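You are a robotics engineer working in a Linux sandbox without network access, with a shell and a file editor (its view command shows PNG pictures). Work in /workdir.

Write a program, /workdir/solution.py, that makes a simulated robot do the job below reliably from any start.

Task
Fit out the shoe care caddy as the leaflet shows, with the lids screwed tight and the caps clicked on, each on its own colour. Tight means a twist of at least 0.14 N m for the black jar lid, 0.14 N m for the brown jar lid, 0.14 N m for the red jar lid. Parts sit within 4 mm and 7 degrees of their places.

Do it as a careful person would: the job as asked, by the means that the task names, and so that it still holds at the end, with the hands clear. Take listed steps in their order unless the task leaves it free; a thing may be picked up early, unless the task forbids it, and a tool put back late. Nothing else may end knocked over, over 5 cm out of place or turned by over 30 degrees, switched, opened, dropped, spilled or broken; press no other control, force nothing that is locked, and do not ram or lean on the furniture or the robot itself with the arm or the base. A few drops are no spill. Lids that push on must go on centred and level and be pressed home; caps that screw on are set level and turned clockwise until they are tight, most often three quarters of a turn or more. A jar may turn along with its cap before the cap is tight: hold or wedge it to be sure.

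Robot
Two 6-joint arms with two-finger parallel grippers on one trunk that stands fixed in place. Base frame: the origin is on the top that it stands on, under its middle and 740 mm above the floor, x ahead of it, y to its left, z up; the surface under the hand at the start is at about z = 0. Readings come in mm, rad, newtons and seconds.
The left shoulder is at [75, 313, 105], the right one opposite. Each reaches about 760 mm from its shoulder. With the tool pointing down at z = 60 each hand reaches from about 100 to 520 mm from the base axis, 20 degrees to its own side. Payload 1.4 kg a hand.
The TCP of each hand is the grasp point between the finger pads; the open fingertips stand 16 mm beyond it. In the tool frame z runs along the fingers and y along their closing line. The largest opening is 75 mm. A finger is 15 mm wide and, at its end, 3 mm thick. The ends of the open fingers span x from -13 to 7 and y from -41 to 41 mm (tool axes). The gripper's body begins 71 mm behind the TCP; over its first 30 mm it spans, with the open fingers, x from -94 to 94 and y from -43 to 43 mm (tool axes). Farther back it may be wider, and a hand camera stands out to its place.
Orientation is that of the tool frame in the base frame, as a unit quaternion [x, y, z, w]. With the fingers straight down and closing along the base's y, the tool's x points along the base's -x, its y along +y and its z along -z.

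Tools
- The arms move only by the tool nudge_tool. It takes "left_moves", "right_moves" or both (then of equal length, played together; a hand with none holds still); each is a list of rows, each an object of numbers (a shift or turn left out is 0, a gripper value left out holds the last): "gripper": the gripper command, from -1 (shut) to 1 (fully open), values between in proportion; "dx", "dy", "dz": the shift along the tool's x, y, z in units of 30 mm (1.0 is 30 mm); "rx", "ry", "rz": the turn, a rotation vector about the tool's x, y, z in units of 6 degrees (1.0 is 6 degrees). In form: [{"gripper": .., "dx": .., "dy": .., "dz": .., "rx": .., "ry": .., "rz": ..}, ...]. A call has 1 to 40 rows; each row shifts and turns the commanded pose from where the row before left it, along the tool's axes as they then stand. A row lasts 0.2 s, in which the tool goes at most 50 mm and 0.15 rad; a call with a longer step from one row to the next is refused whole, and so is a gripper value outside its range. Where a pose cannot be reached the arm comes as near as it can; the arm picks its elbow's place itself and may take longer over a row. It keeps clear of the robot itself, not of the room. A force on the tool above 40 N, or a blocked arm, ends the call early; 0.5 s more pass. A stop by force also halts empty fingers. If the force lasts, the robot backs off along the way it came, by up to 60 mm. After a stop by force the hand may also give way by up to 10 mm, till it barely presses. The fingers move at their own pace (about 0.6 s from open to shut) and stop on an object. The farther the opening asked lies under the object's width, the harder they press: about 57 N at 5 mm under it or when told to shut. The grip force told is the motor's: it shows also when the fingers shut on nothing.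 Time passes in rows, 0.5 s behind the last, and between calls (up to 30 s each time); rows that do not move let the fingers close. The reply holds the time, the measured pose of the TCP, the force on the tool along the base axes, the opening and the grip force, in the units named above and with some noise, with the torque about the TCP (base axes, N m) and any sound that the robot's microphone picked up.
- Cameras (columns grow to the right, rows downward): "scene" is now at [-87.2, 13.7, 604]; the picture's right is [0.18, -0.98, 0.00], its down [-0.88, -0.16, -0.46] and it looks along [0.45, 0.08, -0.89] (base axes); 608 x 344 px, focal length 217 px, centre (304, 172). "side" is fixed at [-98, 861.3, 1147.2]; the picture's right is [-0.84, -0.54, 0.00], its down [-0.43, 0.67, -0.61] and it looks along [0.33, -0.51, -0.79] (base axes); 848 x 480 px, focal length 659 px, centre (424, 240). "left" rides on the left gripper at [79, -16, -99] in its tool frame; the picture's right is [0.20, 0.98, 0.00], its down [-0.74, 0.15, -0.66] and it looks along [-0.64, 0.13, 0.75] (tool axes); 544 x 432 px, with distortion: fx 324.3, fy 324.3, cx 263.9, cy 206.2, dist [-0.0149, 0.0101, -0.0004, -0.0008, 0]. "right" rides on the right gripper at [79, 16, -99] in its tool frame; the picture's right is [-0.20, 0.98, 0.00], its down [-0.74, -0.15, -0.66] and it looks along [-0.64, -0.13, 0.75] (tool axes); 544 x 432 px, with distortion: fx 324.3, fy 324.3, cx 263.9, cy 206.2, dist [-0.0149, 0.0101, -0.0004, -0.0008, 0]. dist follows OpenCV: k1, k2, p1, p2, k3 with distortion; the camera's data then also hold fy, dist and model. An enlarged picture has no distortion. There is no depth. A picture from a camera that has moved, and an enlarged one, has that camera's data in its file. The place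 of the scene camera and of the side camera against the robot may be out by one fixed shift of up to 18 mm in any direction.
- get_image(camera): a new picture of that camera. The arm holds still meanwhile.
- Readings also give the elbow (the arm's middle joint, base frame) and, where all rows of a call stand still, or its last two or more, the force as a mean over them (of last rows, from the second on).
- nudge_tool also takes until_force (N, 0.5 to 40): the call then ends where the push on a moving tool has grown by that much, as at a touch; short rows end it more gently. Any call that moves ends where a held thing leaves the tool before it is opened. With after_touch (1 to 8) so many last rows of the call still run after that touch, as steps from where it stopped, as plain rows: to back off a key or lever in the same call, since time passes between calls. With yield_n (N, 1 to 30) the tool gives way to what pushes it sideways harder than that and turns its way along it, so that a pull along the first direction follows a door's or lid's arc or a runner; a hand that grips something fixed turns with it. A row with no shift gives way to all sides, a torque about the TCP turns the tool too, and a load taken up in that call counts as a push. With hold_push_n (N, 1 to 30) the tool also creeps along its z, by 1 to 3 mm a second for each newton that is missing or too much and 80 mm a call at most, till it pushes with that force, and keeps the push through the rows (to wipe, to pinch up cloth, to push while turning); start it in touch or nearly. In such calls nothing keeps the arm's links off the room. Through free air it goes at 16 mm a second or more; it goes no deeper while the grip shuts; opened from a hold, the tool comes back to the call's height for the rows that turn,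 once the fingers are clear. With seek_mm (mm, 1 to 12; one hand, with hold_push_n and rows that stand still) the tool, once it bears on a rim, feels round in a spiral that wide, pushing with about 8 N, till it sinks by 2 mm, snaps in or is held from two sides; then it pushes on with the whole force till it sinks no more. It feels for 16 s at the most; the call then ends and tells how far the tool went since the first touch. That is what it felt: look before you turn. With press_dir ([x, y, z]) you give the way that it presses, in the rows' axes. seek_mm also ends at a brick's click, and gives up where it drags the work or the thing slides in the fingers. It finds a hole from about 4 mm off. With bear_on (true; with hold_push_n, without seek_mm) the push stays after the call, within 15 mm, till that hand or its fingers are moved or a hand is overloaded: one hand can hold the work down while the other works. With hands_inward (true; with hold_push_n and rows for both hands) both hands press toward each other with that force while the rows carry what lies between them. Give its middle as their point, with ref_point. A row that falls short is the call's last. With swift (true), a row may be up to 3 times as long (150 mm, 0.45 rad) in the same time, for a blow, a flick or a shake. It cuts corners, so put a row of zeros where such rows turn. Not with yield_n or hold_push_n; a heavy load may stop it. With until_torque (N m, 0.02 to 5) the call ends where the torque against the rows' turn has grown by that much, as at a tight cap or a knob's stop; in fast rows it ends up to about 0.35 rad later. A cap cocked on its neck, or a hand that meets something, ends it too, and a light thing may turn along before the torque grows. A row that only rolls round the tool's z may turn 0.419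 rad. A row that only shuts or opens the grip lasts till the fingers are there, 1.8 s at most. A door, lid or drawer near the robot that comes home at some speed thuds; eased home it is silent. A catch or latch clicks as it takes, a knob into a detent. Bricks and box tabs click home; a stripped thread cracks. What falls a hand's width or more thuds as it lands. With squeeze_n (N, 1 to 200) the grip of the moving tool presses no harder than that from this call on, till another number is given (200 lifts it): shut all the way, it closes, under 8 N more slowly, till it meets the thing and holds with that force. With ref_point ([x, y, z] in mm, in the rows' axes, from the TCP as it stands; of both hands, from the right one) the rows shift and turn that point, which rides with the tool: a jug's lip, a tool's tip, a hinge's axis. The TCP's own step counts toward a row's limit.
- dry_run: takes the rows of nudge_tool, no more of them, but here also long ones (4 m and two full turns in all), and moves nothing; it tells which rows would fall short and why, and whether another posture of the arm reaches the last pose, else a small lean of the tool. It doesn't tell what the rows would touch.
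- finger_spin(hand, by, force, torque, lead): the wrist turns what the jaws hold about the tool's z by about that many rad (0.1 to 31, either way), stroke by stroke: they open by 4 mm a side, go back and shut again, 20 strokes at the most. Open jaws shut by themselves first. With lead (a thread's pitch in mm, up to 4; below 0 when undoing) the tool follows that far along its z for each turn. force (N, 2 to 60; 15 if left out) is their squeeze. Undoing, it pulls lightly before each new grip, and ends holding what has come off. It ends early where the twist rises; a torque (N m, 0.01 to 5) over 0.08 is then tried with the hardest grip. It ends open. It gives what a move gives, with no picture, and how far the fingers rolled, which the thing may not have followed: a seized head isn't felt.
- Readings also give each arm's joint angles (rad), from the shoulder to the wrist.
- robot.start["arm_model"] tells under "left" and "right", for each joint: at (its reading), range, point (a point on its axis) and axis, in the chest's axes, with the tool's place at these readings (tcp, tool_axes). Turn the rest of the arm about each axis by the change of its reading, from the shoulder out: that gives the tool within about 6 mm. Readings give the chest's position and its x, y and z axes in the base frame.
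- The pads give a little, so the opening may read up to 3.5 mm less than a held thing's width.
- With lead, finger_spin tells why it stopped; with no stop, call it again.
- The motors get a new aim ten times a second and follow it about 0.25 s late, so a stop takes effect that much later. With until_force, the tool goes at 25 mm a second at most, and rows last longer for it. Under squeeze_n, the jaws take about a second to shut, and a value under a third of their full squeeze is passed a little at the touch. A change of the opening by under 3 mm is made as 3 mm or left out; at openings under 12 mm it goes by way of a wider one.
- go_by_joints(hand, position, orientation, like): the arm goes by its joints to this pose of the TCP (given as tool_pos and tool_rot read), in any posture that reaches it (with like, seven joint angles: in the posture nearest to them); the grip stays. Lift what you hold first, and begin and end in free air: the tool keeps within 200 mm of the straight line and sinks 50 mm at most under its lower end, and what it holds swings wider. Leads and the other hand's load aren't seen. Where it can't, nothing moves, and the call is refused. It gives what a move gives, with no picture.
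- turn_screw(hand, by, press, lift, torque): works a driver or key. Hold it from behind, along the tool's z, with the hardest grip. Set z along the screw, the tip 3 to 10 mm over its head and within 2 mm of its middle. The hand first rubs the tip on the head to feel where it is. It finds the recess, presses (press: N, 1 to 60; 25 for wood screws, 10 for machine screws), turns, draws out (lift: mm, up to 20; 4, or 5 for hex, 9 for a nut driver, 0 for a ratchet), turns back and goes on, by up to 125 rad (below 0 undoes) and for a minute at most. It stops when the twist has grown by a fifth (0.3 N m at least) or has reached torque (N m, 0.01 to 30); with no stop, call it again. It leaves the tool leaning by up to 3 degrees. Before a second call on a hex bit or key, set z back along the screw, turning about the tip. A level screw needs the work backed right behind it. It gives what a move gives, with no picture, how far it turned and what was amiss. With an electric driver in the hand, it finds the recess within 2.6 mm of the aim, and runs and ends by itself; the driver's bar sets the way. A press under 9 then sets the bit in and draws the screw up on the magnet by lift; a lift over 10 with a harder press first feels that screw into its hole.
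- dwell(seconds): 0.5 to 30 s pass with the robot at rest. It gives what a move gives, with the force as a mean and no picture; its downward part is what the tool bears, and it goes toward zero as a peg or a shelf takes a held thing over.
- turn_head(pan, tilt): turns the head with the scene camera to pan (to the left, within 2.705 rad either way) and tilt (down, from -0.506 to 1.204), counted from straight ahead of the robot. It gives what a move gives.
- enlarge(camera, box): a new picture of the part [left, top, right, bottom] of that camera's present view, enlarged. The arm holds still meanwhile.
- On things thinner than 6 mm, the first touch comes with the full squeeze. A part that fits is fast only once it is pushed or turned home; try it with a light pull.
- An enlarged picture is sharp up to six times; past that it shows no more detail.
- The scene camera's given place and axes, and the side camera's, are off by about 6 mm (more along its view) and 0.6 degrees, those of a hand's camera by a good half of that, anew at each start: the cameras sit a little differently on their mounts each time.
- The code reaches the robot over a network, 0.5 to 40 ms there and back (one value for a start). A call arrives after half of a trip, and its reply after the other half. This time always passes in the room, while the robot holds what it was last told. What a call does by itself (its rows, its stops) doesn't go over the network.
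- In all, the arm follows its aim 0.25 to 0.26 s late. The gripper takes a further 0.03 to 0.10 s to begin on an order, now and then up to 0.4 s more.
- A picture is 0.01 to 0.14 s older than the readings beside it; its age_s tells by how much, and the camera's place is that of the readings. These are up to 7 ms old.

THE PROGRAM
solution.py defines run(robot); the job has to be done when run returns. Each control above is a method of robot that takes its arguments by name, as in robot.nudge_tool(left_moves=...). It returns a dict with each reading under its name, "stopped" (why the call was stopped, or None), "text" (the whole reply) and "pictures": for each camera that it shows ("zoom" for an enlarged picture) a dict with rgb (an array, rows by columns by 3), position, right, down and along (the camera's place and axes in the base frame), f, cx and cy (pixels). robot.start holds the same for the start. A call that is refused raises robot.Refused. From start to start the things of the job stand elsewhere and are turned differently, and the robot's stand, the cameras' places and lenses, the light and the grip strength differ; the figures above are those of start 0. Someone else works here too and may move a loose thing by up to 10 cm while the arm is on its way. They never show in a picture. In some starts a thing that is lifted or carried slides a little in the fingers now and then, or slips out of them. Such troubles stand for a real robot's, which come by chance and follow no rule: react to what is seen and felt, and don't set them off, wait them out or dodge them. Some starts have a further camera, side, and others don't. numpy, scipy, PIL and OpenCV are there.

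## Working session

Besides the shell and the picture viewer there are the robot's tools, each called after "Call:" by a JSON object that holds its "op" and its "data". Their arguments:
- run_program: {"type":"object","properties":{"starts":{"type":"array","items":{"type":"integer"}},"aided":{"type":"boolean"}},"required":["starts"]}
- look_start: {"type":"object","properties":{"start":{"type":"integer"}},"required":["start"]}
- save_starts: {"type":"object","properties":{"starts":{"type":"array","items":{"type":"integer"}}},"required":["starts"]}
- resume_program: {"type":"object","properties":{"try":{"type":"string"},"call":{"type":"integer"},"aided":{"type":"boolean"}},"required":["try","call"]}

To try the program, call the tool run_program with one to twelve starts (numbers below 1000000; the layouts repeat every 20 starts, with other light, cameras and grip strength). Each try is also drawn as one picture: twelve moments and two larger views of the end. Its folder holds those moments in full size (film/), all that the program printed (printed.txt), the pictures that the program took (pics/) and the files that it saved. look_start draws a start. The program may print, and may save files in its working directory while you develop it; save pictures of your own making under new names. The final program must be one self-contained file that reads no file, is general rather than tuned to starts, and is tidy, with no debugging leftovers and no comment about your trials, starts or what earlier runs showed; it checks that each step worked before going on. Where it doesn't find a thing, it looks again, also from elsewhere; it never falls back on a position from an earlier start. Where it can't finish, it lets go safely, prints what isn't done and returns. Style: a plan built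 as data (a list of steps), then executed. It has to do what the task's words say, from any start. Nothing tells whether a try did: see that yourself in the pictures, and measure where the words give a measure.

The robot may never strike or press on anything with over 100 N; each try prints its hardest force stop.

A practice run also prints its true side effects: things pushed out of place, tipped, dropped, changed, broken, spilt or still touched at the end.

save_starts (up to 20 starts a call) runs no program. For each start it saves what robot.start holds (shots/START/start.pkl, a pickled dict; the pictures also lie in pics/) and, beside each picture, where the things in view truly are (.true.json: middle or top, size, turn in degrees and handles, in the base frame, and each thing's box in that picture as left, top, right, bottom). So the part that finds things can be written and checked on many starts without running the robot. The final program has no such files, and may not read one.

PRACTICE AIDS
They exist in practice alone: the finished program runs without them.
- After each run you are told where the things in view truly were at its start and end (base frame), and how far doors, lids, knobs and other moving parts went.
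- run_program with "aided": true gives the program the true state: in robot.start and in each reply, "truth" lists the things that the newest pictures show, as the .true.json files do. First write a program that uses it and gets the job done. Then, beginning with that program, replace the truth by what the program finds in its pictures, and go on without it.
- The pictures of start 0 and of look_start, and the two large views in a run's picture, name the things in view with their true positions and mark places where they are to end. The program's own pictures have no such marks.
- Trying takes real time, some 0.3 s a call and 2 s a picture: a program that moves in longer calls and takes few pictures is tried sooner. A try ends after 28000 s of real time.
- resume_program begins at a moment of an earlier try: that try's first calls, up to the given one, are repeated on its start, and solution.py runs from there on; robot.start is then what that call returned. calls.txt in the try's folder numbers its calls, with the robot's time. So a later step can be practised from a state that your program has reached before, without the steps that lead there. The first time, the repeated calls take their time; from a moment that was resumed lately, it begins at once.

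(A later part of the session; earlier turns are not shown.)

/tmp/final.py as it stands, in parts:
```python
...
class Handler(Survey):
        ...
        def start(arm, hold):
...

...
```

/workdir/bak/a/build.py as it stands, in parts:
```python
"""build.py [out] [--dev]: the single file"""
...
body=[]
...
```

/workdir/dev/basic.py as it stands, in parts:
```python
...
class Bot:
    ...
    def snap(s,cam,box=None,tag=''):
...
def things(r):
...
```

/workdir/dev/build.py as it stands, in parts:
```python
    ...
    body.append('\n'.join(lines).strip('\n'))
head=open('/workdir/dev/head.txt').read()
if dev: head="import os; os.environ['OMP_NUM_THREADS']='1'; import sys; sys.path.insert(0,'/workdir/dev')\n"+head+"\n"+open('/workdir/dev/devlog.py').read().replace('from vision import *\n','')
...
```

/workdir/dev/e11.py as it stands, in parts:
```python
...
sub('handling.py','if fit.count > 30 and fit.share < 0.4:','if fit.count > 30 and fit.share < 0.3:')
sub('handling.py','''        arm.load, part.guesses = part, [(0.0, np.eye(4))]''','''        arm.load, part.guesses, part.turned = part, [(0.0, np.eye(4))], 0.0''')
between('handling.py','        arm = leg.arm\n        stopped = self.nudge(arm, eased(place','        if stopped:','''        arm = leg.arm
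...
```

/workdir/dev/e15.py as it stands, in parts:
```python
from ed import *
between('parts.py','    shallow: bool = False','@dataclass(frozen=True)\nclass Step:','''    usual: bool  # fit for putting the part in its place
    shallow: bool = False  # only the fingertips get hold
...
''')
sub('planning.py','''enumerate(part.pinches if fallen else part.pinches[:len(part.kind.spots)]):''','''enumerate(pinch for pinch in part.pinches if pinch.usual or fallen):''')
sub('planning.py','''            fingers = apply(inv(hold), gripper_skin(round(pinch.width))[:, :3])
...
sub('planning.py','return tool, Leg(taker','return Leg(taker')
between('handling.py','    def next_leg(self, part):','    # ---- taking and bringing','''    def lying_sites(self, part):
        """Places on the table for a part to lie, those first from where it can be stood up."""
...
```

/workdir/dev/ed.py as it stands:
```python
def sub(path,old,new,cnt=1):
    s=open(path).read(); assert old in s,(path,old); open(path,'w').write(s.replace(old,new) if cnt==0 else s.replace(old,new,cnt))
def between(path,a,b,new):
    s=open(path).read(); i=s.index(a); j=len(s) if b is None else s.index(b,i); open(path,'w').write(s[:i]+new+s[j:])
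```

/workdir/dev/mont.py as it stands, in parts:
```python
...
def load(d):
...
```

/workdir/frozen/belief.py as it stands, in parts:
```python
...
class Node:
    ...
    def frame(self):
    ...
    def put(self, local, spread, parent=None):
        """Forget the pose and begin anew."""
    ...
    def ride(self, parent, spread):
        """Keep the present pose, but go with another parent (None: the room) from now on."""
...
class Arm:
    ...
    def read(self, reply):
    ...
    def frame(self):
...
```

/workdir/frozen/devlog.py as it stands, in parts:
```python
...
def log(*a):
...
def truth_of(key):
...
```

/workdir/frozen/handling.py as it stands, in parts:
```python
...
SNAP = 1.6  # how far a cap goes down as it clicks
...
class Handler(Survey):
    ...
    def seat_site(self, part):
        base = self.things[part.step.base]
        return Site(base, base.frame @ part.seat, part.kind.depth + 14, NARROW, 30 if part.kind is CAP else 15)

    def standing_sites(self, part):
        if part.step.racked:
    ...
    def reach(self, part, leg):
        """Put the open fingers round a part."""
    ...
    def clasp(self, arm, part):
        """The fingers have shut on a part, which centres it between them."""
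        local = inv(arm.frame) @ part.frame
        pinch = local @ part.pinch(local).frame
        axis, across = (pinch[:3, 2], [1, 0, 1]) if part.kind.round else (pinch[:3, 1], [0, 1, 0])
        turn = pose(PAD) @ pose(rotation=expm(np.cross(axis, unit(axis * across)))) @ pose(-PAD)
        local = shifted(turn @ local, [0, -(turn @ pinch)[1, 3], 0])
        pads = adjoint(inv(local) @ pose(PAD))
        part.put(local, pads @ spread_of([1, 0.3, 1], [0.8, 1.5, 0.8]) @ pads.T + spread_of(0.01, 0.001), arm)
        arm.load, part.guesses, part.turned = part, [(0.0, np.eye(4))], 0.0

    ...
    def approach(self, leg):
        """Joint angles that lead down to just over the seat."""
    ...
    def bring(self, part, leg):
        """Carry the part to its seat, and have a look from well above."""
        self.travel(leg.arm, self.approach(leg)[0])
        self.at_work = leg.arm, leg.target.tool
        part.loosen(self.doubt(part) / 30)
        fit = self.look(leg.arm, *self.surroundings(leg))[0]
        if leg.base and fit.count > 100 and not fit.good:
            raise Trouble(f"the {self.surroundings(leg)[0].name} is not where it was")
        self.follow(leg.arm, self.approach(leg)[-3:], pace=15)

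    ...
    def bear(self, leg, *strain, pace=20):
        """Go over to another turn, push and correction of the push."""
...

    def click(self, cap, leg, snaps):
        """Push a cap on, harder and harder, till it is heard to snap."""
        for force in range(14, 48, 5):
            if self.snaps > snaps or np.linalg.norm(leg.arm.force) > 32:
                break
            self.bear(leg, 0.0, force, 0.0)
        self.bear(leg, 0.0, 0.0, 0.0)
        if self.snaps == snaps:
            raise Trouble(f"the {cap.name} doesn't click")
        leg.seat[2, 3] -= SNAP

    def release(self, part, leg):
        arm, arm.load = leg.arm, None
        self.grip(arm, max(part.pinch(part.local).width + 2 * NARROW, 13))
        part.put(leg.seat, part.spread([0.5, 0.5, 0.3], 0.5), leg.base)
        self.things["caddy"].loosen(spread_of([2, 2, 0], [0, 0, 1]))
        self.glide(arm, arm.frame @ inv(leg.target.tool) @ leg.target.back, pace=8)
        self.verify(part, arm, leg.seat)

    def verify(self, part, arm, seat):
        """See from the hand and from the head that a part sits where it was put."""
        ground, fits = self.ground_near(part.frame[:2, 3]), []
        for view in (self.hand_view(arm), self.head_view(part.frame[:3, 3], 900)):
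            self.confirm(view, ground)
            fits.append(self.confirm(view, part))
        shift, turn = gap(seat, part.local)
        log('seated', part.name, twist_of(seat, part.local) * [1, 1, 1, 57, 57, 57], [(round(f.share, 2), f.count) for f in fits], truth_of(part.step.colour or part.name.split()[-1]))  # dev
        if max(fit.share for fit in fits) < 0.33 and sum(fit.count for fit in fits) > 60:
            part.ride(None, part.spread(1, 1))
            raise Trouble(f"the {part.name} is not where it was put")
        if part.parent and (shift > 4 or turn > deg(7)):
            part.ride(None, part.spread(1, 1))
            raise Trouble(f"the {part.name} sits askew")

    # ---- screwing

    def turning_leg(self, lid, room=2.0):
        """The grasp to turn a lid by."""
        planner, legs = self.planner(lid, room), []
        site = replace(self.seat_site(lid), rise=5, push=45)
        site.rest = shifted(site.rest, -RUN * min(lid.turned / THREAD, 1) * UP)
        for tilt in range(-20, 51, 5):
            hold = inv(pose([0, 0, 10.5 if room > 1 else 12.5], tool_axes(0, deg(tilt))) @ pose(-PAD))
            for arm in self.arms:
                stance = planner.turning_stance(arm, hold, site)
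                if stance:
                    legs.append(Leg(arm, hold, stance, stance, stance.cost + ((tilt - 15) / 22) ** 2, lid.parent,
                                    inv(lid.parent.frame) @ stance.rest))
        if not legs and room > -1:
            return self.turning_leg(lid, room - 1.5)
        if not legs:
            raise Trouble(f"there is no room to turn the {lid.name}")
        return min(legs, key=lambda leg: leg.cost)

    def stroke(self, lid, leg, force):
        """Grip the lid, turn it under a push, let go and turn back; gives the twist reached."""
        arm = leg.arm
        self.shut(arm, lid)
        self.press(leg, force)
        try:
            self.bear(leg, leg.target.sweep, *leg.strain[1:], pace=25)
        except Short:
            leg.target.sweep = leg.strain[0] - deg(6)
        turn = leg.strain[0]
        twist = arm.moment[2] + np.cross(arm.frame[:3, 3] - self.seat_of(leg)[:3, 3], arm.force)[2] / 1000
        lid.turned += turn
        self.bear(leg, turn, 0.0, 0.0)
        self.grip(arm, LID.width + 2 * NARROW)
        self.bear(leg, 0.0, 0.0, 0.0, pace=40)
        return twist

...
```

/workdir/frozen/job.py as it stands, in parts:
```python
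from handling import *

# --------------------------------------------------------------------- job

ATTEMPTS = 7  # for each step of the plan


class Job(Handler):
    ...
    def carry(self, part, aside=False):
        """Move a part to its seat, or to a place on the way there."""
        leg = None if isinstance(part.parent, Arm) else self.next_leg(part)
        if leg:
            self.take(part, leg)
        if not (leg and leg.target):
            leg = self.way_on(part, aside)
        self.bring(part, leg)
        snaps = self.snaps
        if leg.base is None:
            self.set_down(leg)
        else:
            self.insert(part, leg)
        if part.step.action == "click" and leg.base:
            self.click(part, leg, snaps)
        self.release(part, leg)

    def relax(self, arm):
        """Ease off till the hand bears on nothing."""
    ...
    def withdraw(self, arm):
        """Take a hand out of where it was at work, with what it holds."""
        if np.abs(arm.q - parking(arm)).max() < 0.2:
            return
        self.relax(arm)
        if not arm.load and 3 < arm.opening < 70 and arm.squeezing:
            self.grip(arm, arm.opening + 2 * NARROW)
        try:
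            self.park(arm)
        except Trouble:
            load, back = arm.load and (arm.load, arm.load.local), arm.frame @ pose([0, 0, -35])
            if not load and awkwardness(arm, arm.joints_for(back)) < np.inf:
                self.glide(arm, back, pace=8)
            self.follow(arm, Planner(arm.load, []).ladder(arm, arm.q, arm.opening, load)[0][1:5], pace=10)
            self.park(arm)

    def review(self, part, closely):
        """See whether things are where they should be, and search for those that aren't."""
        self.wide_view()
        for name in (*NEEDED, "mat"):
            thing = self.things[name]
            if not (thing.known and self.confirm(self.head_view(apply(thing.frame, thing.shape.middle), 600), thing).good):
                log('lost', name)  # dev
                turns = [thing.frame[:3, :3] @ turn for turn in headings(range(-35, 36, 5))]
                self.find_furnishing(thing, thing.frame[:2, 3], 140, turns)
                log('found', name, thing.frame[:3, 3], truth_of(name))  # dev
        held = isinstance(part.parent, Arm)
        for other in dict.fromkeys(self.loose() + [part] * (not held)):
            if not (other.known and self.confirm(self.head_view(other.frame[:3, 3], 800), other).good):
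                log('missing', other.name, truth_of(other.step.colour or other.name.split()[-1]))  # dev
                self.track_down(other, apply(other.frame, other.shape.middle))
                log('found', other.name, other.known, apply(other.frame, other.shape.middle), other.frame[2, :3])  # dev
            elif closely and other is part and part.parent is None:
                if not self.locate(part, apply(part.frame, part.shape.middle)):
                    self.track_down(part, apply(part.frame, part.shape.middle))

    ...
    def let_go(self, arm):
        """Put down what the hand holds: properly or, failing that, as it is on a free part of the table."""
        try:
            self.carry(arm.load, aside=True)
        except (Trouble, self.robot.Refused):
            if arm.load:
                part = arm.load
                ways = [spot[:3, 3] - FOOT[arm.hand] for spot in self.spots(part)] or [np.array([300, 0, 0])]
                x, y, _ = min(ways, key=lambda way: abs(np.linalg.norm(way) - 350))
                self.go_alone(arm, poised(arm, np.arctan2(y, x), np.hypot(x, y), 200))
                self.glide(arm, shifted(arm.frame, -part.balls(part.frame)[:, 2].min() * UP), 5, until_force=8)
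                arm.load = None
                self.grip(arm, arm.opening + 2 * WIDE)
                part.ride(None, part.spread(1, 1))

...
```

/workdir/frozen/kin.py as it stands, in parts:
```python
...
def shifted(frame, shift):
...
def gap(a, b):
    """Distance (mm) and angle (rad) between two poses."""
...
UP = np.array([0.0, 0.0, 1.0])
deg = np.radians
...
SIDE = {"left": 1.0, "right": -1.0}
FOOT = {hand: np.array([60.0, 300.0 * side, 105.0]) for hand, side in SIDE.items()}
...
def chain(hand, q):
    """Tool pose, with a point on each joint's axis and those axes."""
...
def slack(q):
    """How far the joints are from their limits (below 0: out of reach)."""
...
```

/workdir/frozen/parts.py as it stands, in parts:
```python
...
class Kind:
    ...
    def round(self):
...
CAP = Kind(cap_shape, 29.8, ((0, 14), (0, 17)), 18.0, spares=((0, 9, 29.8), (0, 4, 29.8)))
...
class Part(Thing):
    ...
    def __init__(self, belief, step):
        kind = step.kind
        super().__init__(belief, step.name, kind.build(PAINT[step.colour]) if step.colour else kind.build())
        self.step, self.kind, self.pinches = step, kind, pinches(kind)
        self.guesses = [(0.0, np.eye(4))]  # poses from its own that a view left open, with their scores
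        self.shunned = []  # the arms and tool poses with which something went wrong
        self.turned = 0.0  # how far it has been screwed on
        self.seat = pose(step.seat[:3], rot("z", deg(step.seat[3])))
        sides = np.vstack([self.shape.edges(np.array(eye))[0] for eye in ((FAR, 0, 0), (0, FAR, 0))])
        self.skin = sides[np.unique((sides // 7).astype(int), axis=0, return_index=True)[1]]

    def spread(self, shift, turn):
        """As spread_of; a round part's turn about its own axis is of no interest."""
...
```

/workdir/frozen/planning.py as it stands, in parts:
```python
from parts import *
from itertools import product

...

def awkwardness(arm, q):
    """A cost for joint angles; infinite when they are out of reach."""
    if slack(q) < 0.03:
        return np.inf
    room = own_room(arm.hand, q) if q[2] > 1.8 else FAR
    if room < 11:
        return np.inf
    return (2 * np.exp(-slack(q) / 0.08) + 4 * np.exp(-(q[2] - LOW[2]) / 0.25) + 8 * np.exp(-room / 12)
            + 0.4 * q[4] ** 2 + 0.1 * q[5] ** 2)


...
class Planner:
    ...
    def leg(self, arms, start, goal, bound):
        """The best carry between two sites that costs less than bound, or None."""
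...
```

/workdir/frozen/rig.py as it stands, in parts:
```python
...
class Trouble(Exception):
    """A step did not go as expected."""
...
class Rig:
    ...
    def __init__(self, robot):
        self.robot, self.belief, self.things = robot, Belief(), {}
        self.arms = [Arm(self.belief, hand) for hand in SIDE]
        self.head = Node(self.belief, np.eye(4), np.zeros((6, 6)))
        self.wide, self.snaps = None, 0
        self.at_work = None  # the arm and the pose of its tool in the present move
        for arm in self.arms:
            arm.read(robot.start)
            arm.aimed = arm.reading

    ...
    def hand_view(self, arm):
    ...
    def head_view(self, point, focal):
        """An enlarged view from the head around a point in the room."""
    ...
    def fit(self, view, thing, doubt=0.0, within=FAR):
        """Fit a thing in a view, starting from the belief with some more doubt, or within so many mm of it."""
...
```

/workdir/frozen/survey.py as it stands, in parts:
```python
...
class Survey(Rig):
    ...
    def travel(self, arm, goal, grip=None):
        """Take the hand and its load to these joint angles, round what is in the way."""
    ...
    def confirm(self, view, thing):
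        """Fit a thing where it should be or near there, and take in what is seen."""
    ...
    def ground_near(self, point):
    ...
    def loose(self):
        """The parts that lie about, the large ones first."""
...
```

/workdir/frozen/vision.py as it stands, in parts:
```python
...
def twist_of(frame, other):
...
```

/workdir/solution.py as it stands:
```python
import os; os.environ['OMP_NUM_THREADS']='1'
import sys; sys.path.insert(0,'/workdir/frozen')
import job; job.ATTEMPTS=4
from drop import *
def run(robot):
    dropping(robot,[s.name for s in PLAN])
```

```bash
cd /workdir/dev; cat > x.py <<'E'
from ed import *
sub('parts.py','''        self.turned = 0.0  # how far it has been screwed on
''','''        self.turned = 0.0  # how far it has been screwed on
        self.fast = False  # clicked on or on its thread, so that it must not be pulled
''')
sub('rig.py','''        self.wide, self.snaps = None, 0
''','''        self.wide, self.clock = None, 0.0
''')
sub('rig.py','''        for arm in self.arms:
            arm.read(reply)
        self.snaps += "snap" in reply["text"].partition("heard:")[2].partition("\\n")[0]
''','''        self.clock, heard = reply["clock"], reply["text"].partition("heard:")[2].partition("\\n")[0]
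        for arm in self.arms:
            arm.read(reply)
            if "snap" in heard and arm.load and arm.load.kind is CAP:
                arm.load.fast = True
''')
between('handling.py','    def click(self','    def release','''    def click(self, cap, leg):
        """Push a cap on, harder and harder, till it is heard to snap."""
        for force in range(14, 48, 5):
            if cap.fast or np.linalg.norm(leg.arm.force) > 32:
                break
            self.bear(leg, 0.0, force, 0.0)
        self.bear(leg, 0.0, 0.0, 0.0)
        if not cap.fast:
            raise Trouble(f"the {cap.name} doesn't click")
        leg.seat[2, 3] -= SNAP

''')
between('handling.py','    def verify(self','    # ---- screwing','''    def verify(self, part, arm, seat):
        """See from the hand and from the head that a part sits where it was put."""
        ground, fits = self.ground_near(part.frame[:2, 3]), []
        for view in (self.hand_view(arm), self.head_view(part.frame[:3, 3], 900)):
            self.confirm(view, ground)
            sure = part.fast or any(fit.good and fit.share > 0.7 for fit in fits)
            fits.append((self.sight if sure else self.confirm)(view, part))
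        shift, turn = gap(seat, part.local)
        log('seated', part.name, twist_of(seat, part.local) * [1, 1, 1, 57, 57, 57], [(round(f.share, 2), f.count) for f in fits], truth_of(part.step.colour or part.name.split()[-1]))  # dev
        unseen = max(fit.share for fit in fits) < 0.33 and sum(fit.count for fit in fits) > 60
        if unseen or part.parent and (shift > 4 or turn > deg(7)):
            if not part.fast:
                part.ride(None, part.spread(1, 1))
            raise Trouble(f"the {part.name} is not as it was put")

''')
sub('handling.py','''        lid.turned += turn
''','''        lid.turned, lid.fast = lid.turned + turn, True
''')
sub('handling.py','''        self.travel(leg.arm, self.approach(leg)[0])
        self.at_work = leg.arm, leg.target.tool
''','''        self.at_work = leg.arm, leg.target.tool
        self.travel(leg.arm, self.approach(leg)[0])
''')
sub('handling.py','''        arm.load, part.guesses, part.turned = part, [(0.0, np.eye(4))], 0.0''','''        arm.load, part.guesses = part, [(0.0, np.eye(4))]''')
sub('job.py','''        snaps = self.snaps
''','')
sub('job.py','self.click(part, leg, snaps)','self.click(part, leg)')
sub('job.py','''        self.relax(arm)
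        if not arm.load and''','''        self.relax(arm)
        if arm.load and arm.load.fast:
            cap, arm.load = arm.load, None
            cap.put(shifted(cap.seat, -SNAP * UP), cap.spread(0.5, 0.5), self.things[cap.step.base])
        if not arm.load and''')
sub('job.py','''        held = isinstance(part.parent, Arm)
        for other in dict.fromkeys(self.loose() + [part] * (not held)):
''','''        free = not (part.fast or isinstance(part.parent, Arm))
        for other in dict.fromkeys([other for other in self.loose() if other.known] + [part] * free):
''')
sub('job.py','''ATTEMPTS = 7  # for each step of the plan
''','''ATTEMPTS, PATIENCE = 7, 900  # the most attempts at one step of the plan, and the seconds after which none is begun
''')
sub('job.py','''        base = self.things[part.step.base]
        for attempt in range(ATTEMPTS):
            try:
''','''        base, deadline = self.things[part.step.base], self.clock + PATIENCE
        for attempt in takewhile(lambda _: self.clock < deadline, range(ATTEMPTS)):
            try:
''')
sub('job.py','from handling import *\n','from handling import *\nfrom itertools import takewhile\n')
sub('head.txt','import product','import product, takewhile')
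sub('planning.py','''def awkwardness(arm, q):
    """A cost for joint angles; infinite when they are out of reach."""
    if slack(q) < 0.03:
''','''def wrist_room(hand, q):
    """The gap between the wrist's motor and the trunk or the other shoulder."""
    _, points, spins = chain(hand, q)
    posts = np.array([(-20, 0), FOOT[hand][:2] * [1, -1]])
    return (np.linalg.norm((points[4] + 55 * spins[4])[:2] - posts, axis=1) - [115, 80]).min()


def awkwardness(arm, q):
    """A cost for joint angles; infinite when they are out of reach."""
    if slack(q) < 0.03 or SIDE[arm.hand] * q[0] < -1.3 and wrist_room(arm.hand, q) < 0:
''')
E
python x.py; grep -n "snaps" *.py | grep -v "^x.py" | grep -E "^(rig|job|handling|survey)"; grep -n "def slack" -A4 kin.py; cat mock2.py | head -30
```

```text
139:def slack(q):
140-    """How far the joints are from their limits (below 0: out of reach)."""
141-    return -1.0 if q is None else float(min((q - LOW).min(), (HIGH - q).min()))
"""replay the head part of the survey from logged views"""
from vv import *
from job import *
from p3 import scene
class Mock:
    Refused=KeyError
    def __init__(s,run,st):
        s.start=pickle.load(open(f'/workdir/shots/{st%20}/start.pkl','rb')); s.r=dict(s.start); s.L=[]
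        for n in range(3,12):
            p=loadview(run,n)[1]
            if p['rgb'].shape[1]==608: s.L.append(p)
    def nudge_tool(s,**k):
        for h in SIDE:
            T=pose(s.r[h+'_tool_pos'],Rotation.from_quat(s.r[h+'_tool_rot']).as_matrix())
            for row in k.get(h+'_moves',[]): T=nudged(T,np.array([row.get(n,0) for n in 'dx dy dz rx ry rz'.split()])*np.repeat([30,deg(6)],3))
            s.r[h+'_tool_pos']=T[:3,3]; s.r[h+'_tool_rot']=Rotation.from_matrix(T[:3,:3]).as_quat()
        return s.r
    def turn_head(s,**k): return s.r
    def get_image(s,camera): return {'pictures':{'scene':s.L[0]}}
    def enlarge(s,camera,box):
        w=s.L[0]; z=608/(box[2]-box[0]); f=w['f']*z; cx=(w['cx']-box[0])*z; cy=(w['cy']-box[1])*z
        def warp(p):
            k=p['f']/f; M=np.array([[k,0,p['cx']-0.5-k*(cx-0.5)],[0,k,p['cy']-0.5-k*(cy-0.5)]])
            fl=cv2.INTER_CUBIC|cv2.WARP_INVERSE_MAP
            return cv2.warpAffine(p['rgb'],M,(608,344),flags=fl),cv2.warpAffine(np.ones((344,608),np.uint8),M,(608,344),flags=cv2.INTER_NEAREST|cv2.WARP_INVERSE_MAP)>0
        out=warp(w)[0].astype(np.float32)
        for im,m in sorted((warp(p) for p in s.L[1:]),key=lambda e:e[1].sum()):
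            m=cv2.erode(m.astype(np.uint8),np.ones((3,3)))>0
            if m.sum()>100: out[m]=im[m]*(np.median(out[m],0)/np.median(im[m],0))
        return {'pictures':{'zoom':{**w,'rgb':out.clip(0,255).astype(np.uint8),'f':f,'cx':cx,'cy':cy}}}
```

```bash
cd /workdir/dev; python - <<'E'
from ed import *
sub('job.py','''                if arm.load:
                    self.let_go(arm)''','''                if arm.load and not arm.load.fast:
                    self.let_go(arm)''')
E
./freeze; cat ../solution.py; OMP_NUM_THREADS=1 python -c "
from job import *
import pickle
print(pickle.load(open('/workdir/shots/12/start.pkl','rb'))['clock'])"; python build.py /tmp/s.py
```

```text
import os; os.environ['OMP_NUM_THREADS']='1'
import sys; sys.path.insert(0,'/workdir/frozen')
from job import *
0.0
2731 lines; longest 128
```

Call:
{"op": "run_program", "data": {"starts": [40,41,42,43,44,45,47,48,51,53], "aided": true}}

```text
start 40: the program ran to its end; ended at 1331 s after 743 calls; force stops 0; side effects: none; picture: runs/043_start40/film.png
truly, at the start (base frame, mm): shoe care caddy middle [399.0, 109.0, 25.0], turned 93.0 degrees; slotted divider middle [387.0, 433.0, 29.0], turned -90.0 degrees; slotted divider middle [332.0, 433.0, 29.0], turned -90.0 degrees; handle panel middle [442.0, 433.0, 66.0], turned -90.0 degrees; black dauber middle [265.0, 468.0, 64.0], turned -90.0 degrees; brown dauber middle [265.0, 398.0, 64.0], turned -90.0 degrees; red dauber middle [265.0, 538.0, 64.0], turned -90.0 degrees; shoe horn middle [265.0, 333.0, 64.0], turned -90.0 degrees; black polish jar middle [362.0, -98.0, 31.0], turned -90.0 degrees; brown polish jar middle [363.0, -181.0, 31.0], turned -90.0 degrees; red polish jar middle [381.0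, -285.0, 31.0], turned -166.0 degrees; white cleaner bottle middle [464.0, -206.0, 55.0], turned 8.0 degrees; blue gloss bottle middle [448.0, -271.0, 55.0], turned -90.0 degrees; black jar lid middle [264.0, -188.0, 16.0], turned -77.0 degrees; brown jar lid middle [245.0, -287.0, 13.0], turned -87.0 degrees; red jar lid middle [279.0, -99.0, 16.0], turned -90.0 degrees
truly, at the end (base frame, mm): shoe care caddy middle [399.0, 109.0, 25.0], turned 93.0 degrees; slotted divider middle [401.0, 61.0, 29.0], turned -177.0 degrees; slotted divider middle [397.0, 156.0, 29.0], turned -177.0 degrees; handle panel middle [399.0, 108.0, 66.0], turned 93.0 degrees; black dauber middle [355.0, -10.0, 64.0], turned 161.0 degrees; brown dauber middle [351.0, 84.0, 64.0], turned -150.0 degrees; red dauber middle [346.0, 180.0, 64.0], turned 150.0 degrees; shoe horn middle [349.0, 126.0, 64.0], turned 93.0 degrees; black polish jar middle [449.0, 15.0, 31.0], turned -136.0 degrees; brown polish jar middle [444.0, 112.0, 31.0], turned -73.0 degrees; red polish jar middle [438.0, 206.0, 31.0], turned 138.0 degrees; white cleaner bottle middle [353.0, 30.0, 55.0], turned -11.0 degrees; blue gloss bottle middle [345.0, 220.0, 55.0], turned -30.0 degrees; black jar lid middle [449.0, 15.0, 50.0], turned 147.0 degrees; brown jar lid middle [444.0, 112.0, 50.0], turned -172.0 degrees; red jar lid middle [438.0, 206.0, 50.0], turned 85.0 degrees
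The caddy is fitted out.

start 41: the program ran to its end; ended at 1222 s after 666 calls; force stops 0; side effects: none; picture: runs/043_start41/film.png
truly, at the start (base frame, mm): shoe care caddy middle [251.0, 55.0, 25.0], turned 170.0 degrees; slotted divider middle [387.0, 333.0, 29.0], turned -90.0 degrees; slotted divider middle [332.0, 333.0, 29.0], turned -90.0 degrees; handle panel middle [442.0, 333.0, 66.0], turned -90.0 degrees; black dauber middle [265.0, 368.0, 64.0], turned -90.0 degrees; brown dauber middle [265.0, 298.0, 64.0], turned -90.0 degrees; red dauber middle [265.0, 438.0, 64.0], turned -90.0 degrees; shoe horn middle [265.0, 233.0, 64.0], turned -90.0 degrees; black polish jar middle [342.0, -215.0, 31.0], turned -93.0 degrees; brown polish jar middle [338.0, -298.0, 31.0], turned -93.0 degrees; red polish jar middle [333.0, -381.0, 31.0], turned -93.0 degrees; white cleaner bottle middle [397.0, -324.0, 55.0], turned -115.0 degrees; blue gloss bottle middle [430.0, -414.0, 55.0], turned 160.0 degrees; black jar lid middle [230.0, -298.0, 16.0], turned -135.0 degrees; brown jar lid middle [250.0, -376.0, 16.0], turned -93.0 degrees; red jar lid middle [259.0, -211.0, 16.0], turned -93.0 degrees
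truly, at the end (base frame, mm): shoe care caddy middle [251.0, 55.0, 25.0], turned 171.0 degrees; slotted divider middle [297.0, 48.0, 29.0], turned 80.0 degrees; slotted divider middle [204.0, 63.0, 29.0], turned 81.0 degrees; handle panel middle [250.0, 56.0, 66.0], turned 171.0 degrees; black dauber middle [265.0, 368.0, 64.0], turned -90.0 degrees; brown dauber middle [265.0, 298.0, 64.0], turned -90.0 degrees; red dauber middle [266.0, 438.0, 64.0], turned -90.0 degrees; shoe horn middle [265.0, 233.0, 64.0], turned -90.0 degrees; black polish jar middle [352.0, 85.0, 31.0], turned -150.0 degrees; brown polish jar middle [258.0, 99.0, 31.0], turned -95.0 degrees; red polish jar middle [164.0, 115.0, 31.0], turned 115.0 degrees; white cleaner bottle middle [317.0, -5.0, 55.0], turned -25.0 degrees; blue gloss bottle middle [130.0, 26.0, 55.0], turned -110.0 degrees; black jar lid middle [352.0, 85.0, 50.0], turned 139.0 degrees; brown jar lid middle [258.0, 99.0, 50.0], turned -135.0 degrees; red jar lid middle [164.0, 115.0, 50.0], turned 65.0 degrees
blue bottle: the blue bottle is not where it was
white cap: there is no place to put the white cap
white cap: there is no place to put the white cap
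white cap: there is no place to put the white cap
white cap: there is no place to put the white cap
white cap: there is no place to put the white cap
white cap: there is no place to put the white cap
white cap: there is no place to put the white cap
the white cap could not be fitted
Not done: white cap, blue cap, black dauber, brown dauber, red dauber, shoe horn

start 42: the program ran to its end; ended at 1294 s after 786 calls; force stops 0; side effects: none; picture: runs/043_start42/film.png
truly, at the start (base frame, mm): shoe care caddy middle [279.0, 7.0, 25.0], turned 29.0 degrees; slotted divider middle [376.0, 336.0, 29.0], turned -92.0 degrees; slotted divider middle [321.0, 338.0, 29.0], turned -92.0 degrees; handle panel middle [431.0, 334.0, 66.0], turned -92.0 degrees; black dauber middle [255.0, 375.0, 64.0], turned -92.0 degrees; brown dauber middle [253.0, 305.0, 64.0], turned -92.0 degrees; red dauber middle [257.0, 445.0, 64.0], turned -92.0 degrees; shoe horn middle [251.0, 240.0, 64.0], turned -92.0 degrees; black polish jar middle [362.0, -198.0, 31.0], turned -136.0 degrees; brown polish jar middle [371.0, -291.0, 31.0], turned 150.0 degrees; red polish jar middle [349.0, -396.0, 31.0], turned 122.0 degrees; white cleaner bottle middle [432.0, -325.0, 55.0], turned -90.0 degrees; blue gloss bottle middle [455.0, -373.0, 55.0], turned 114.0 degrees; black jar lid middle [289.0, -309.0, 16.0], turned -23.0 degrees; brown jar lid middle [243.0, -410.0, 14.0], turned -89.0 degrees; red jar lid middle [264.0, -212.0, 16.0], turned -90.0 degrees
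truly, at the end (base frame, mm): shoe care caddy middle [279.0, 7.0, 25.0], turned 29.0 degrees; slotted divider middle [237.0, -16.0, 29.0], turned 119.0 degrees; slotted divider middle [320.0, 30.0, 29.0], turned 119.0 degrees; handle panel middle [278.0, 6.0, 66.0], turned -151.0 degrees; black dauber middle [153.0, -7.0, 64.0], turned 109.0 degrees; brown dauber middle [235.0, 39.0, 64.0], turned 178.0 degrees; red dauber middle [318.0, 85.0, 64.0], turned -142.0 degrees; shoe horn middle [272.0, 59.0, 64.0], turned 29.0 degrees; black polish jar middle [219.0, -79.0, 31.0], turned -37.0 degrees; brown polish jar middle [301.0, -32.0, 31.0], turned 13.0 degrees; red polish jar middle [383.0, 14.0, 31.0], turned 11.0 degrees; white cleaner bottle middle [188.0, 13.0, 55.0], turned 80.0 degrees; blue gloss bottle middle [354.0, 106.0, 55.0], turned 155.0 degrees; black jar lid middle [219.0, -79.0, 50.0], turned 164.0 degrees; brown jar lid middle [301.0, -32.0, 50.0], turned -60.0 degrees; red jar lid middle [383.0, 14.0, 50.0], turned -32.0 degrees
blue cap: the blue cap is not where it was
The caddy is fitted out.

start 43: the program ran to its end; ended at 1386 s after 780 calls; force stops 0; side effects: none; picture: runs/043_start43/film.png
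truly, at the start (base frame, mm): shoe care caddy middle [259.0, 124.0, 25.0], turned 173.0 degrees; slotted divider middle [379.0, 438.0, 29.0], turned -91.0 degrees; slotted divider middle [324.0, 439.0, 29.0], turned -91.0 degrees; handle panel middle [434.0, 438.0, 66.0], turned -91.0 degrees; black dauber middle [257.0, 474.0, 64.0], turned -91.0 degrees; brown dauber middle [256.0, 404.0, 64.0], turned -91.0 degrees; red dauber middle [258.0, 544.0, 64.0], turned -91.0 degrees; shoe horn middle [256.0, 339.0, 64.0], turned -91.0 degrees; black polish jar middle [346.0, -96.0, 31.0], turned -66.0 degrees; brown polish jar middle [337.0, -195.0, 31.0], turned -93.0 degrees; red polish jar middle [333.0, -277.0, 31.0], turned -93.0 degrees; white cleaner bottle middle [421.0, -229.0, 55.0], turned -93.0 degrees; blue gloss bottle middle [417.0, -289.0, 55.0], turned -93.0 degrees; black jar lid middle [255.0, -190.0, 16.0], turned -93.0 degrees; brown jar lid middle [250.0, -273.0, 16.0], turned -93.0 degrees; red jar lid middle [225.0, -103.0, 16.0], turned -74.0 degrees
truly, at the end (base frame, mm): shoe care caddy middle [258.0, 123.0, 25.0], turned 172.0 degrees; slotted divider middle [305.0, 116.0, 29.0], turned 82.0 degrees; slotted divider middle [211.0, 129.0, 29.0], turned 82.0 degrees; handle panel middle [258.0, 123.0, 66.0], turned 172.0 degrees; black dauber middle [368.0, 58.0, 64.0], turned -130.0 degrees; brown dauber middle [273.0, 71.0, 64.0], turned -150.0 degrees; red dauber middle [179.0, 84.0, 64.0], turned 170.0 degrees; shoe horn middle [231.0, 77.0, 64.0], turned 173.0 degrees; black polish jar middle [359.0, 154.0, 31.0], turned 65.0 degrees; brown polish jar middle [265.0, 167.0, 31.0], turned 21.0 degrees; red polish jar middle [169.0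, 179.0, 31.0], turned -83.0 degrees; white cleaner bottle middle [327.0, 64.0, 55.0], turned 7.0 degrees; blue gloss bottle middle [140.0, 89.0, 55.0], turned 27.0 degrees; black jar lid middle [359.0, 154.0, 50.0], turned -23.0 degrees; brown jar lid middle [265.0, 167.0, 50.0], turned 170.0 degrees; red jar lid middle [169.0, 179.0, 50.0], turned 168.0 degrees
brown lid: the brown lid is not where it was
blue cap: the blue cap slipped out of the fingers
The caddy is fitted out.

start 44: the program ran to its end; ended at 1410 s after 730 calls; force stops 0; side effects: none; picture: runs/043_start44/film.png
truly, at the start (base frame, mm): shoe care caddy middle [281.0, 137.0, 25.0], turned 176.0 degrees; slotted divider middle [387.0, 433.0, 29.0], turned -90.0 degrees; slotted divider middle [332.0, 433.0, 29.0], turned -90.0 degrees; handle panel middle [442.0, 433.0, 66.0], turned -90.0 degrees; black dauber middle [265.0, 468.0, 64.0], turned -90.0 degrees; brown dauber middle [265.0, 398.0, 64.0], turned -90.0 degrees; red dauber middle [265.0, 538.0, 64.0], turned -90.0 degrees; shoe horn middle [265.0, 333.0, 64.0], turned -90.0 degrees; black polish jar middle [358.0, -122.0, 31.0], turned -123.0 degrees; brown polish jar middle [347.0, -195.0, 31.0], turned -90.0 degrees; red polish jar middle [347.0, -278.0, 31.0], turned -90.0 degrees; white cleaner bottle middle [432.0, -225.0, 55.0], turned -90.0 degrees; blue gloss bottle middle [521.0, -307.0, 15.0], turned 89.0 degrees; black jar lid middle [264.0, -195.0, 16.0], turned -90.0 degrees; brown jar lid middle [244.0, -273.0, 16.0], turned 11.0 degrees; red jar lid middle [229.0, -114.0, 16.0], turned 71.0 degrees
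truly, at the end (base frame, mm): shoe care caddy middle [280.0, 135.0, 25.0], turned 176.0 degrees; slotted divider middle [328.0, 132.0, 29.0], turned -94.0 degrees; slotted divider middle [234.0, 139.0, 29.0], turned 86.0 degrees; handle panel middle [281.0, 136.0, 66.0], turned 176.0 degrees; black dauber middle [265.0, 468.0, 64.0], turned -90.0 degrees; brown dauber middle [265.0, 398.0, 64.0], turned -90.0 degrees; red dauber middle [265.0, 538.0, 64.0], turned -90.0 degrees; shoe horn middle [265.0, 333.0, 64.0], turned -90.0 degrees; black polish jar middle [379.0, 174.0, 31.0], turned 82.0 degrees; brown polish jar middle [284.0, 180.0, 31.0], turned -32.0 degrees; red polish jar middle [190.0, 187.0, 31.0], turned -81.0 degrees; white cleaner bottle middle [353.0, 82.0, 55.0], turned -10.0 degrees; blue gloss bottle middle [331.0, -94.0, 23.0], turned 127.0 degrees; black jar lid middle [379.0, 174.0, 50.0], turned 44.0 degrees; brown jar lid middle [284.0, 180.0, 50.0], turned -21.0 degrees; red jar lid middle [190.0, 187.0, 50.0], turned -100.0 degrees
blue bottle: the blue bottle is not between the fingers
blue bottle: there is no place to put the blue bottle
blue bottle: the blue bottle is not where it was
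blue bottle: there is no place to put the blue bottle
blue bottle: there is no place to put the blue bottle
blue bottle: there is no place to put the blue bottle
blue bottle: there is no place to put the blue bottle
the blue bottle could not be fitted
Not done: blue bottle, white cap, blue cap, black dauber, brown dauber, red dauber, shoe horn

start 45: the program ran to its end; ended at 1411 s after 791 calls; force stops 0; side effects: none; picture: runs/043_start45/film.png
truly, at the start (base frame, mm): shoe care caddy middle [225.0, 103.0, 25.0], turned -82.0 degrees; slotted divider middle [337.0, 433.0, 29.0], turned -90.0 degrees; slotted divider middle [282.0, 433.0, 29.0], turned -90.0 degrees; handle panel middle [392.0, 433.0, 66.0], turned -90.0 degrees; black dauber middle [215.0, 468.0, 64.0], turned -90.0 degrees; brown dauber middle [215.0, 398.0, 64.0], turned -90.0 degrees; red dauber middle [215.0, 538.0, 64.0], turned -90.0 degrees; shoe horn middle [215.0, 333.0, 64.0], turned -90.0 degrees; black polish jar middle [297.0, -112.0, 31.0], turned -90.0 degrees; brown polish jar middle [339.0, -227.0, 31.0], turned 176.0 degrees; red polish jar middle [292.0, -308.0, 31.0], turned -177.0 degrees; white cleaner bottle middle [400.0, -216.0, 55.0], turned -128.0 degrees; blue gloss bottle middle [381.0, -313.0, 55.0], turned 130.0 degrees; black jar lid middle [175.0, -184.0, 15.0], turned -83.0 degrees; brown jar lid middle [214.0, -278.0, 16.0], turned -90.0 degrees; red jar lid middle [214.0, -112.0, 16.0], turned -90.0 degrees
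truly, at the end (base frame, mm): shoe care caddy middle [231.0, 103.0, 25.0], turned -82.0 degrees; slotted divider middle [224.0, 149.0, 29.0], turned -172.0 degrees; slotted divider middle [237.0, 56.0, 29.0], turned -172.0 degrees; handle panel middle [230.0, 103.0, 66.0], turned 98.0 degrees; black dauber middle [264.0, 225.0, 64.0], turned 140.0 degrees; brown dauber middle [276.0, 132.0, 64.0], turned 140.0 degrees; red dauber middle [289.0, 37.0, 64.0], turned 120.0 degrees; shoe horn middle [282.0, 89.0, 64.0], turned 98.0 degrees; black polish jar middle [174.0, 191.0, 31.0], turned -154.0 degrees; brown polish jar middle [186.0, 97.0, 31.0], turned -108.0 degrees; red polish jar middle [199.0, 3.0, 31.0], turned -144.0 degrees; white cleaner bottle middle [269.0, 185.0, 55.0], turned -17.0 degrees; blue gloss bottle middle [294.0, -3.0, 55.0], turned -100.0 degrees; black jar lid middle [174.0, 191.0, 50.0], turned -147.0 degrees; brown jar lid middle [186.0, 97.0, 50.0], turned -164.0 degrees; red jar lid middle [199.0, 3.0, 50.0], turned 43.0 degrees
black lid: the left arm fell short of its aim
The caddy is fitted out.

start 47: the program ran to its end; ended at 1281 s after 733 calls; force stops 0; side effects: none; picture: runs/043_start47/film.png
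truly, at the start (base frame, mm): shoe care caddy middle [272.0, 1.0, 25.0], turned -152.0 degrees; slotted divider middle [394.0, 341.0, 29.0], turned -88.0 degrees; slotted divider middle [339.0, 340.0, 29.0], turned -88.0 degrees; handle panel middle [449.0, 343.0, 66.0], turned -88.0 degrees; black dauber middle [270.0, 372.0, 64.0], turned -88.0 degrees; brown dauber middle [273.0, 302.0, 64.0], turned -88.0 degrees; red dauber middle [268.0, 442.0, 64.0], turned -88.0 degrees; shoe horn middle [275.0, 237.0, 64.0], turned -88.0 degrees; black polish jar middle [376.0, -213.0, 31.0], turned 11.0 degrees; brown polish jar middle [346.0, -303.0, 31.0], turned -90.0 degrees; red polish jar middle [327.0, -399.0, 31.0], turned -110.0 degrees; white cleaner bottle middle [431.0, -333.0, 55.0], turned -90.0 degrees; blue gloss bottle middle [460.0, -406.0, 55.0], turned 26.0 degrees; black jar lid middle [219.0, -310.0, 14.0], turned 21.0 degrees; brown jar lid middle [239.0, -401.0, 16.0], turned -114.0 degrees; red jar lid middle [263.0, -220.0, 16.0], turned -90.0 degrees
truly, at the end (base frame, mm): shoe care caddy middle [272.0, 0.0, 25.0], turned -152.0 degrees; slotted divider middle [314.0, 22.0, 29.0], turned 118.0 degrees; slotted divider middle [230.0, -22.0, 29.0], turned 118.0 degrees; handle panel middle [272.0, 0.0, 66.0], turned 28.0 degrees; black dauber middle [398.0, 11.0, 64.0], turned -138.0 degrees; brown dauber middle [315.0, -34.0, 64.0], turned -128.0 degrees; red dauber middle [231.0, -78.0, 64.0], turned 102.0 degrees; shoe horn middle [278.0, -53.0, 64.0], turned -153.0 degrees; black polish jar middle [335.0, 84.0, 31.0], turned 25.0 degrees; brown polish jar middle [252.0, 40.0, 31.0], turned -35.0 degrees; red polish jar middle [167.0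, -4.0, 31.0], turned 6.0 degrees; white cleaner bottle middle [363.0, -8.0, 55.0], turned -29.0 degrees; blue gloss bottle middle [194.0, -97.0, 55.0], turned 107.0 degrees; black jar lid middle [335.0, 84.0, 50.0], turned -55.0 degrees; brown jar lid middle [252.0, 40.0, 50.0], turned -78.0 degrees; red jar lid middle [167.0, -4.0, 50.0], turned -143.0 degrees
The caddy is fitted out.

start 48: the program ran to its end; ended at 1090 s after 656 calls; force stops 0; side effects: none; picture: runs/043_start48/film.png
truly, at the start (base frame, mm): shoe care caddy middle [295.0, 131.0, 25.0], turned 0.0 degrees; slotted divider middle [387.0, 433.0, 29.0], turned -90.0 degrees; slotted divider middle [332.0, 433.0, 29.0], turned -90.0 degrees; handle panel middle [442.0, 433.0, 66.0], turned -90.0 degrees; black dauber middle [265.0, 468.0, 64.0], turned -90.0 degrees; brown dauber middle [265.0, 398.0, 64.0], turned -90.0 degrees; red dauber middle [265.0, 538.0, 64.0], turned -90.0 degrees; shoe horn middle [265.0, 333.0, 64.0], turned -90.0 degrees; black polish jar middle [331.0, -113.0, 31.0], turned -91.0 degrees; brown polish jar middle [335.0, -210.0, 31.0], turned 16.0 degrees; red polish jar middle [325.0, -293.0, 31.0], turned 109.0 degrees; white cleaner bottle middle [433.0, -219.0, 55.0], turned -35.0 degrees; blue gloss bottle middle [412.0, -287.0, 55.0], turned -91.0 degrees; black jar lid middle [246.0, -194.0, 16.0], turned -91.0 degrees; brown jar lid middle [231.0, -292.0, 16.0], turned -177.0 degrees; red jar lid middle [248.0, -111.0, 16.0], turned -91.0 degrees
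truly, at the end (base frame, mm): shoe care caddy middle [295.0, 133.0, 25.0], turned -1.0 degrees; slotted divider middle [248.0, 134.0, 29.0], turned 89.0 degrees; slotted divider middle [342.0, 133.0, 29.0], turned 89.0 degrees; handle panel middle [295.0, 133.0, 66.0], turned 179.0 degrees; black dauber middle [178.0, 184.0, 64.0], turned -149.0 degrees; brown dauber middle [273.0, 183.0, 64.0], turned -142.0 degrees; red dauber middle [368.0, 181.0, 64.0], turned -160.0 degrees; shoe horn middle [316.0, 182.0, 64.0], turned 180.0 degrees; black polish jar middle [199.0, 90.0, 31.0], turned -159.0 degrees; brown polish jar middle [295.0, 89.0, 31.0], turned -35.0 degrees; red polish jar middle [390.0, 88.0, 31.0], turned 82.0 degrees; white cleaner bottle middle [219.0, 183.0, 55.0], turned 75.0 degrees; blue gloss bottle middle [409.0, 181.0, 55.0], turned -42.0 degrees; black jar lid middle [199.0, 90.0, 50.0], turned 131.0 degrees; brown jar lid middle [295.0, 89.0, 50.0], turned -178.0 degrees; red jar lid middle [390.0, 88.0, 50.0], turned -9.0 degrees
The caddy is fitted out.

start 51: the program ran to its end; ended at 1267 s after 744 calls; force stops 0; side effects: none; picture: runs/043_start51/film.png
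truly, at the start (base frame, mm): shoe care caddy middle [269.0, 74.0, 25.0], turned 163.0 degrees; slotted divider middle [351.0, 385.0, 29.0], turned -89.0 degrees; slotted divider middle [296.0, 384.0, 29.0], turned -89.0 degrees; handle panel middle [406.0, 386.0, 66.0], turned -89.0 degrees; black dauber middle [229.0, 418.0, 64.0], turned -89.0 degrees; brown dauber middle [230.0, 348.0, 64.0], turned -89.0 degrees; red dauber middle [228.0, 488.0, 64.0], turned -89.0 degrees; shoe horn middle [230.0, 283.0, 64.0], turned -89.0 degrees; black polish jar middle [309.0, -132.0, 31.0], turned 136.0 degrees; brown polish jar middle [290.0, -236.0, 31.0], turned -94.0 degrees; red polish jar middle [290.0, -334.0, 31.0], turned -29.0 degrees; white cleaner bottle middle [373.0, -273.0, 55.0], turned -94.0 degrees; blue gloss bottle middle [368.0, -332.0, 55.0], turned -94.0 degrees; black jar lid middle [207.0, -230.0, 16.0], turned -94.0 degrees; brown jar lid middle [181.0, -315.0, 16.0], turned -8.0 degrees; red jar lid middle [196.0, -135.0, 16.0], turned 164.0 degrees
truly, at the end (base frame, mm): shoe care caddy middle [269.0, 74.0, 25.0], turned 163.0 degrees; slotted divider middle [314.0, 60.0, 29.0], turned -107.0 degrees; slotted divider middle [224.0, 88.0, 29.0], turned 73.0 degrees; handle panel middle [268.0, 74.0, 66.0], turned 163.0 degrees; black dauber middle [367.0, -6.0, 64.0], turned -139.0 degrees; brown dauber middle [276.0, 21.0, 64.0], turned -140.0 degrees; red dauber middle [185.0, 49.0, 64.0], turned 161.0 degrees; shoe horn middle [236.0, 33.0, 64.0], turned -17.0 degrees; black polish jar middle [373.0, 91.0, 31.0], turned -50.0 degrees; brown polish jar middle [283.0, 117.0, 31.0], turned -114.0 degrees; red polish jar middle [192.0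, 145.0, 31.0], turned -72.0 degrees; white cleaner bottle middle [328.0, 5.0, 55.0], turned 7.0 degrees; blue gloss bottle middle [146.0, 60.0, 55.0], turned 36.0 degrees; black jar lid middle [373.0, 91.0, 50.0], turned 149.0 degrees; brown jar lid middle [283.0, 117.0, 50.0], turned 132.0 degrees; red jar lid middle [192.0, 145.0, 50.0], turned 77.0 degrees
The caddy is fitted out.

start 53: the program ran to its end; ended at 1802 s after 843 calls; force stops 0; side effects: none; picture: runs/043_start53/film.png
truly, at the start (base frame, mm): shoe care caddy middle [312.0, 24.0, 25.0], turned -13.0 degrees; slotted divider middle [387.0, 333.0, 29.0], turned -90.0 degrees; slotted divider middle [332.0, 333.0, 29.0], turned -90.0 degrees; handle panel middle [442.0, 333.0, 66.0], turned -90.0 degrees; black dauber middle [265.0, 368.0, 64.0], turned -90.0 degrees; brown dauber middle [265.0, 298.0, 64.0], turned -90.0 degrees; red dauber middle [265.0, 438.0, 64.0], turned -90.0 degrees; shoe horn middle [265.0, 233.0, 64.0], turned -90.0 degrees; black polish jar middle [357.0, -159.0, 28.0], turned 135.0 degrees; brown polish jar middle [347.0, -295.0, 31.0], turned -90.0 degrees; red polish jar middle [483.0, -396.0, 28.0], turned 37.0 degrees; white cleaner bottle middle [432.0, -325.0, 55.0], turned -90.0 degrees; blue gloss bottle middle [404.0, -386.0, 55.0], turned 79.0 degrees; black jar lid middle [225.0, -307.0, 15.0], turned -170.0 degrees; brown jar lid middle [264.0, -378.0, 16.0], turned -90.0 degrees; red jar lid middle [224.0, -199.0, 15.0], turned 5.0 degrees
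truly, at the end (base frame, mm): shoe care caddy middle [309.0, 27.0, 25.0], turned -13.0 degrees; slotted divider middle [263.0, 38.0, 29.0], turned 77.0 degrees; slotted divider middle [356.0, 17.0, 29.0], turned 77.0 degrees; handle panel middle [310.0, 27.0, 66.0], turned 167.0 degrees; black dauber middle [153.0, 115.0, 42.0], turned -148.0 degrees; brown dauber middle [265.0, 298.0, 64.0], turned -91.0 degrees; red dauber middle [265.0, 438.0, 64.0], turned -90.0 degrees; shoe horn middle [265.0, 233.0, 64.0], turned -90.0 degrees; black polish jar middle [206.0, 5.0, 31.0], turned 51.0 degrees; brown polish jar middle [299.0, -16.0, 31.0], turned -86.0 degrees; red polish jar middle [392.0, -37.0, 31.0], turned 97.0 degrees; white cleaner bottle middle [246.0, 92.0, 55.0], turned 31.0 degrees; blue gloss bottle middle [431.0, 50.0, 55.0], turned 149.0 degrees; black jar lid middle [206.0, 5.0, 50.0], turned -112.0 degrees; brown jar lid middle [299.0, -16.0, 50.0], turned 135.0 degrees; red jar lid middle [392.0, -37.0, 50.0], turned 138.0 degrees
brown lid: the brown lid slipped out of the fingers
black dauber: the black dauber is not as it was put
black dauber: the black dauber is not where it was
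black dauber: the black dauber is not where it was
black dauber: the left arm fell short of its aim
black dauber: the black dauber slipped out of the fingers
black dauber: the black dauber is not to be seen
black dauber: the black dauber is not where it was
the black dauber could not be fitted
Not done: black dauber, brown dauber, red dauber, shoe horn
```

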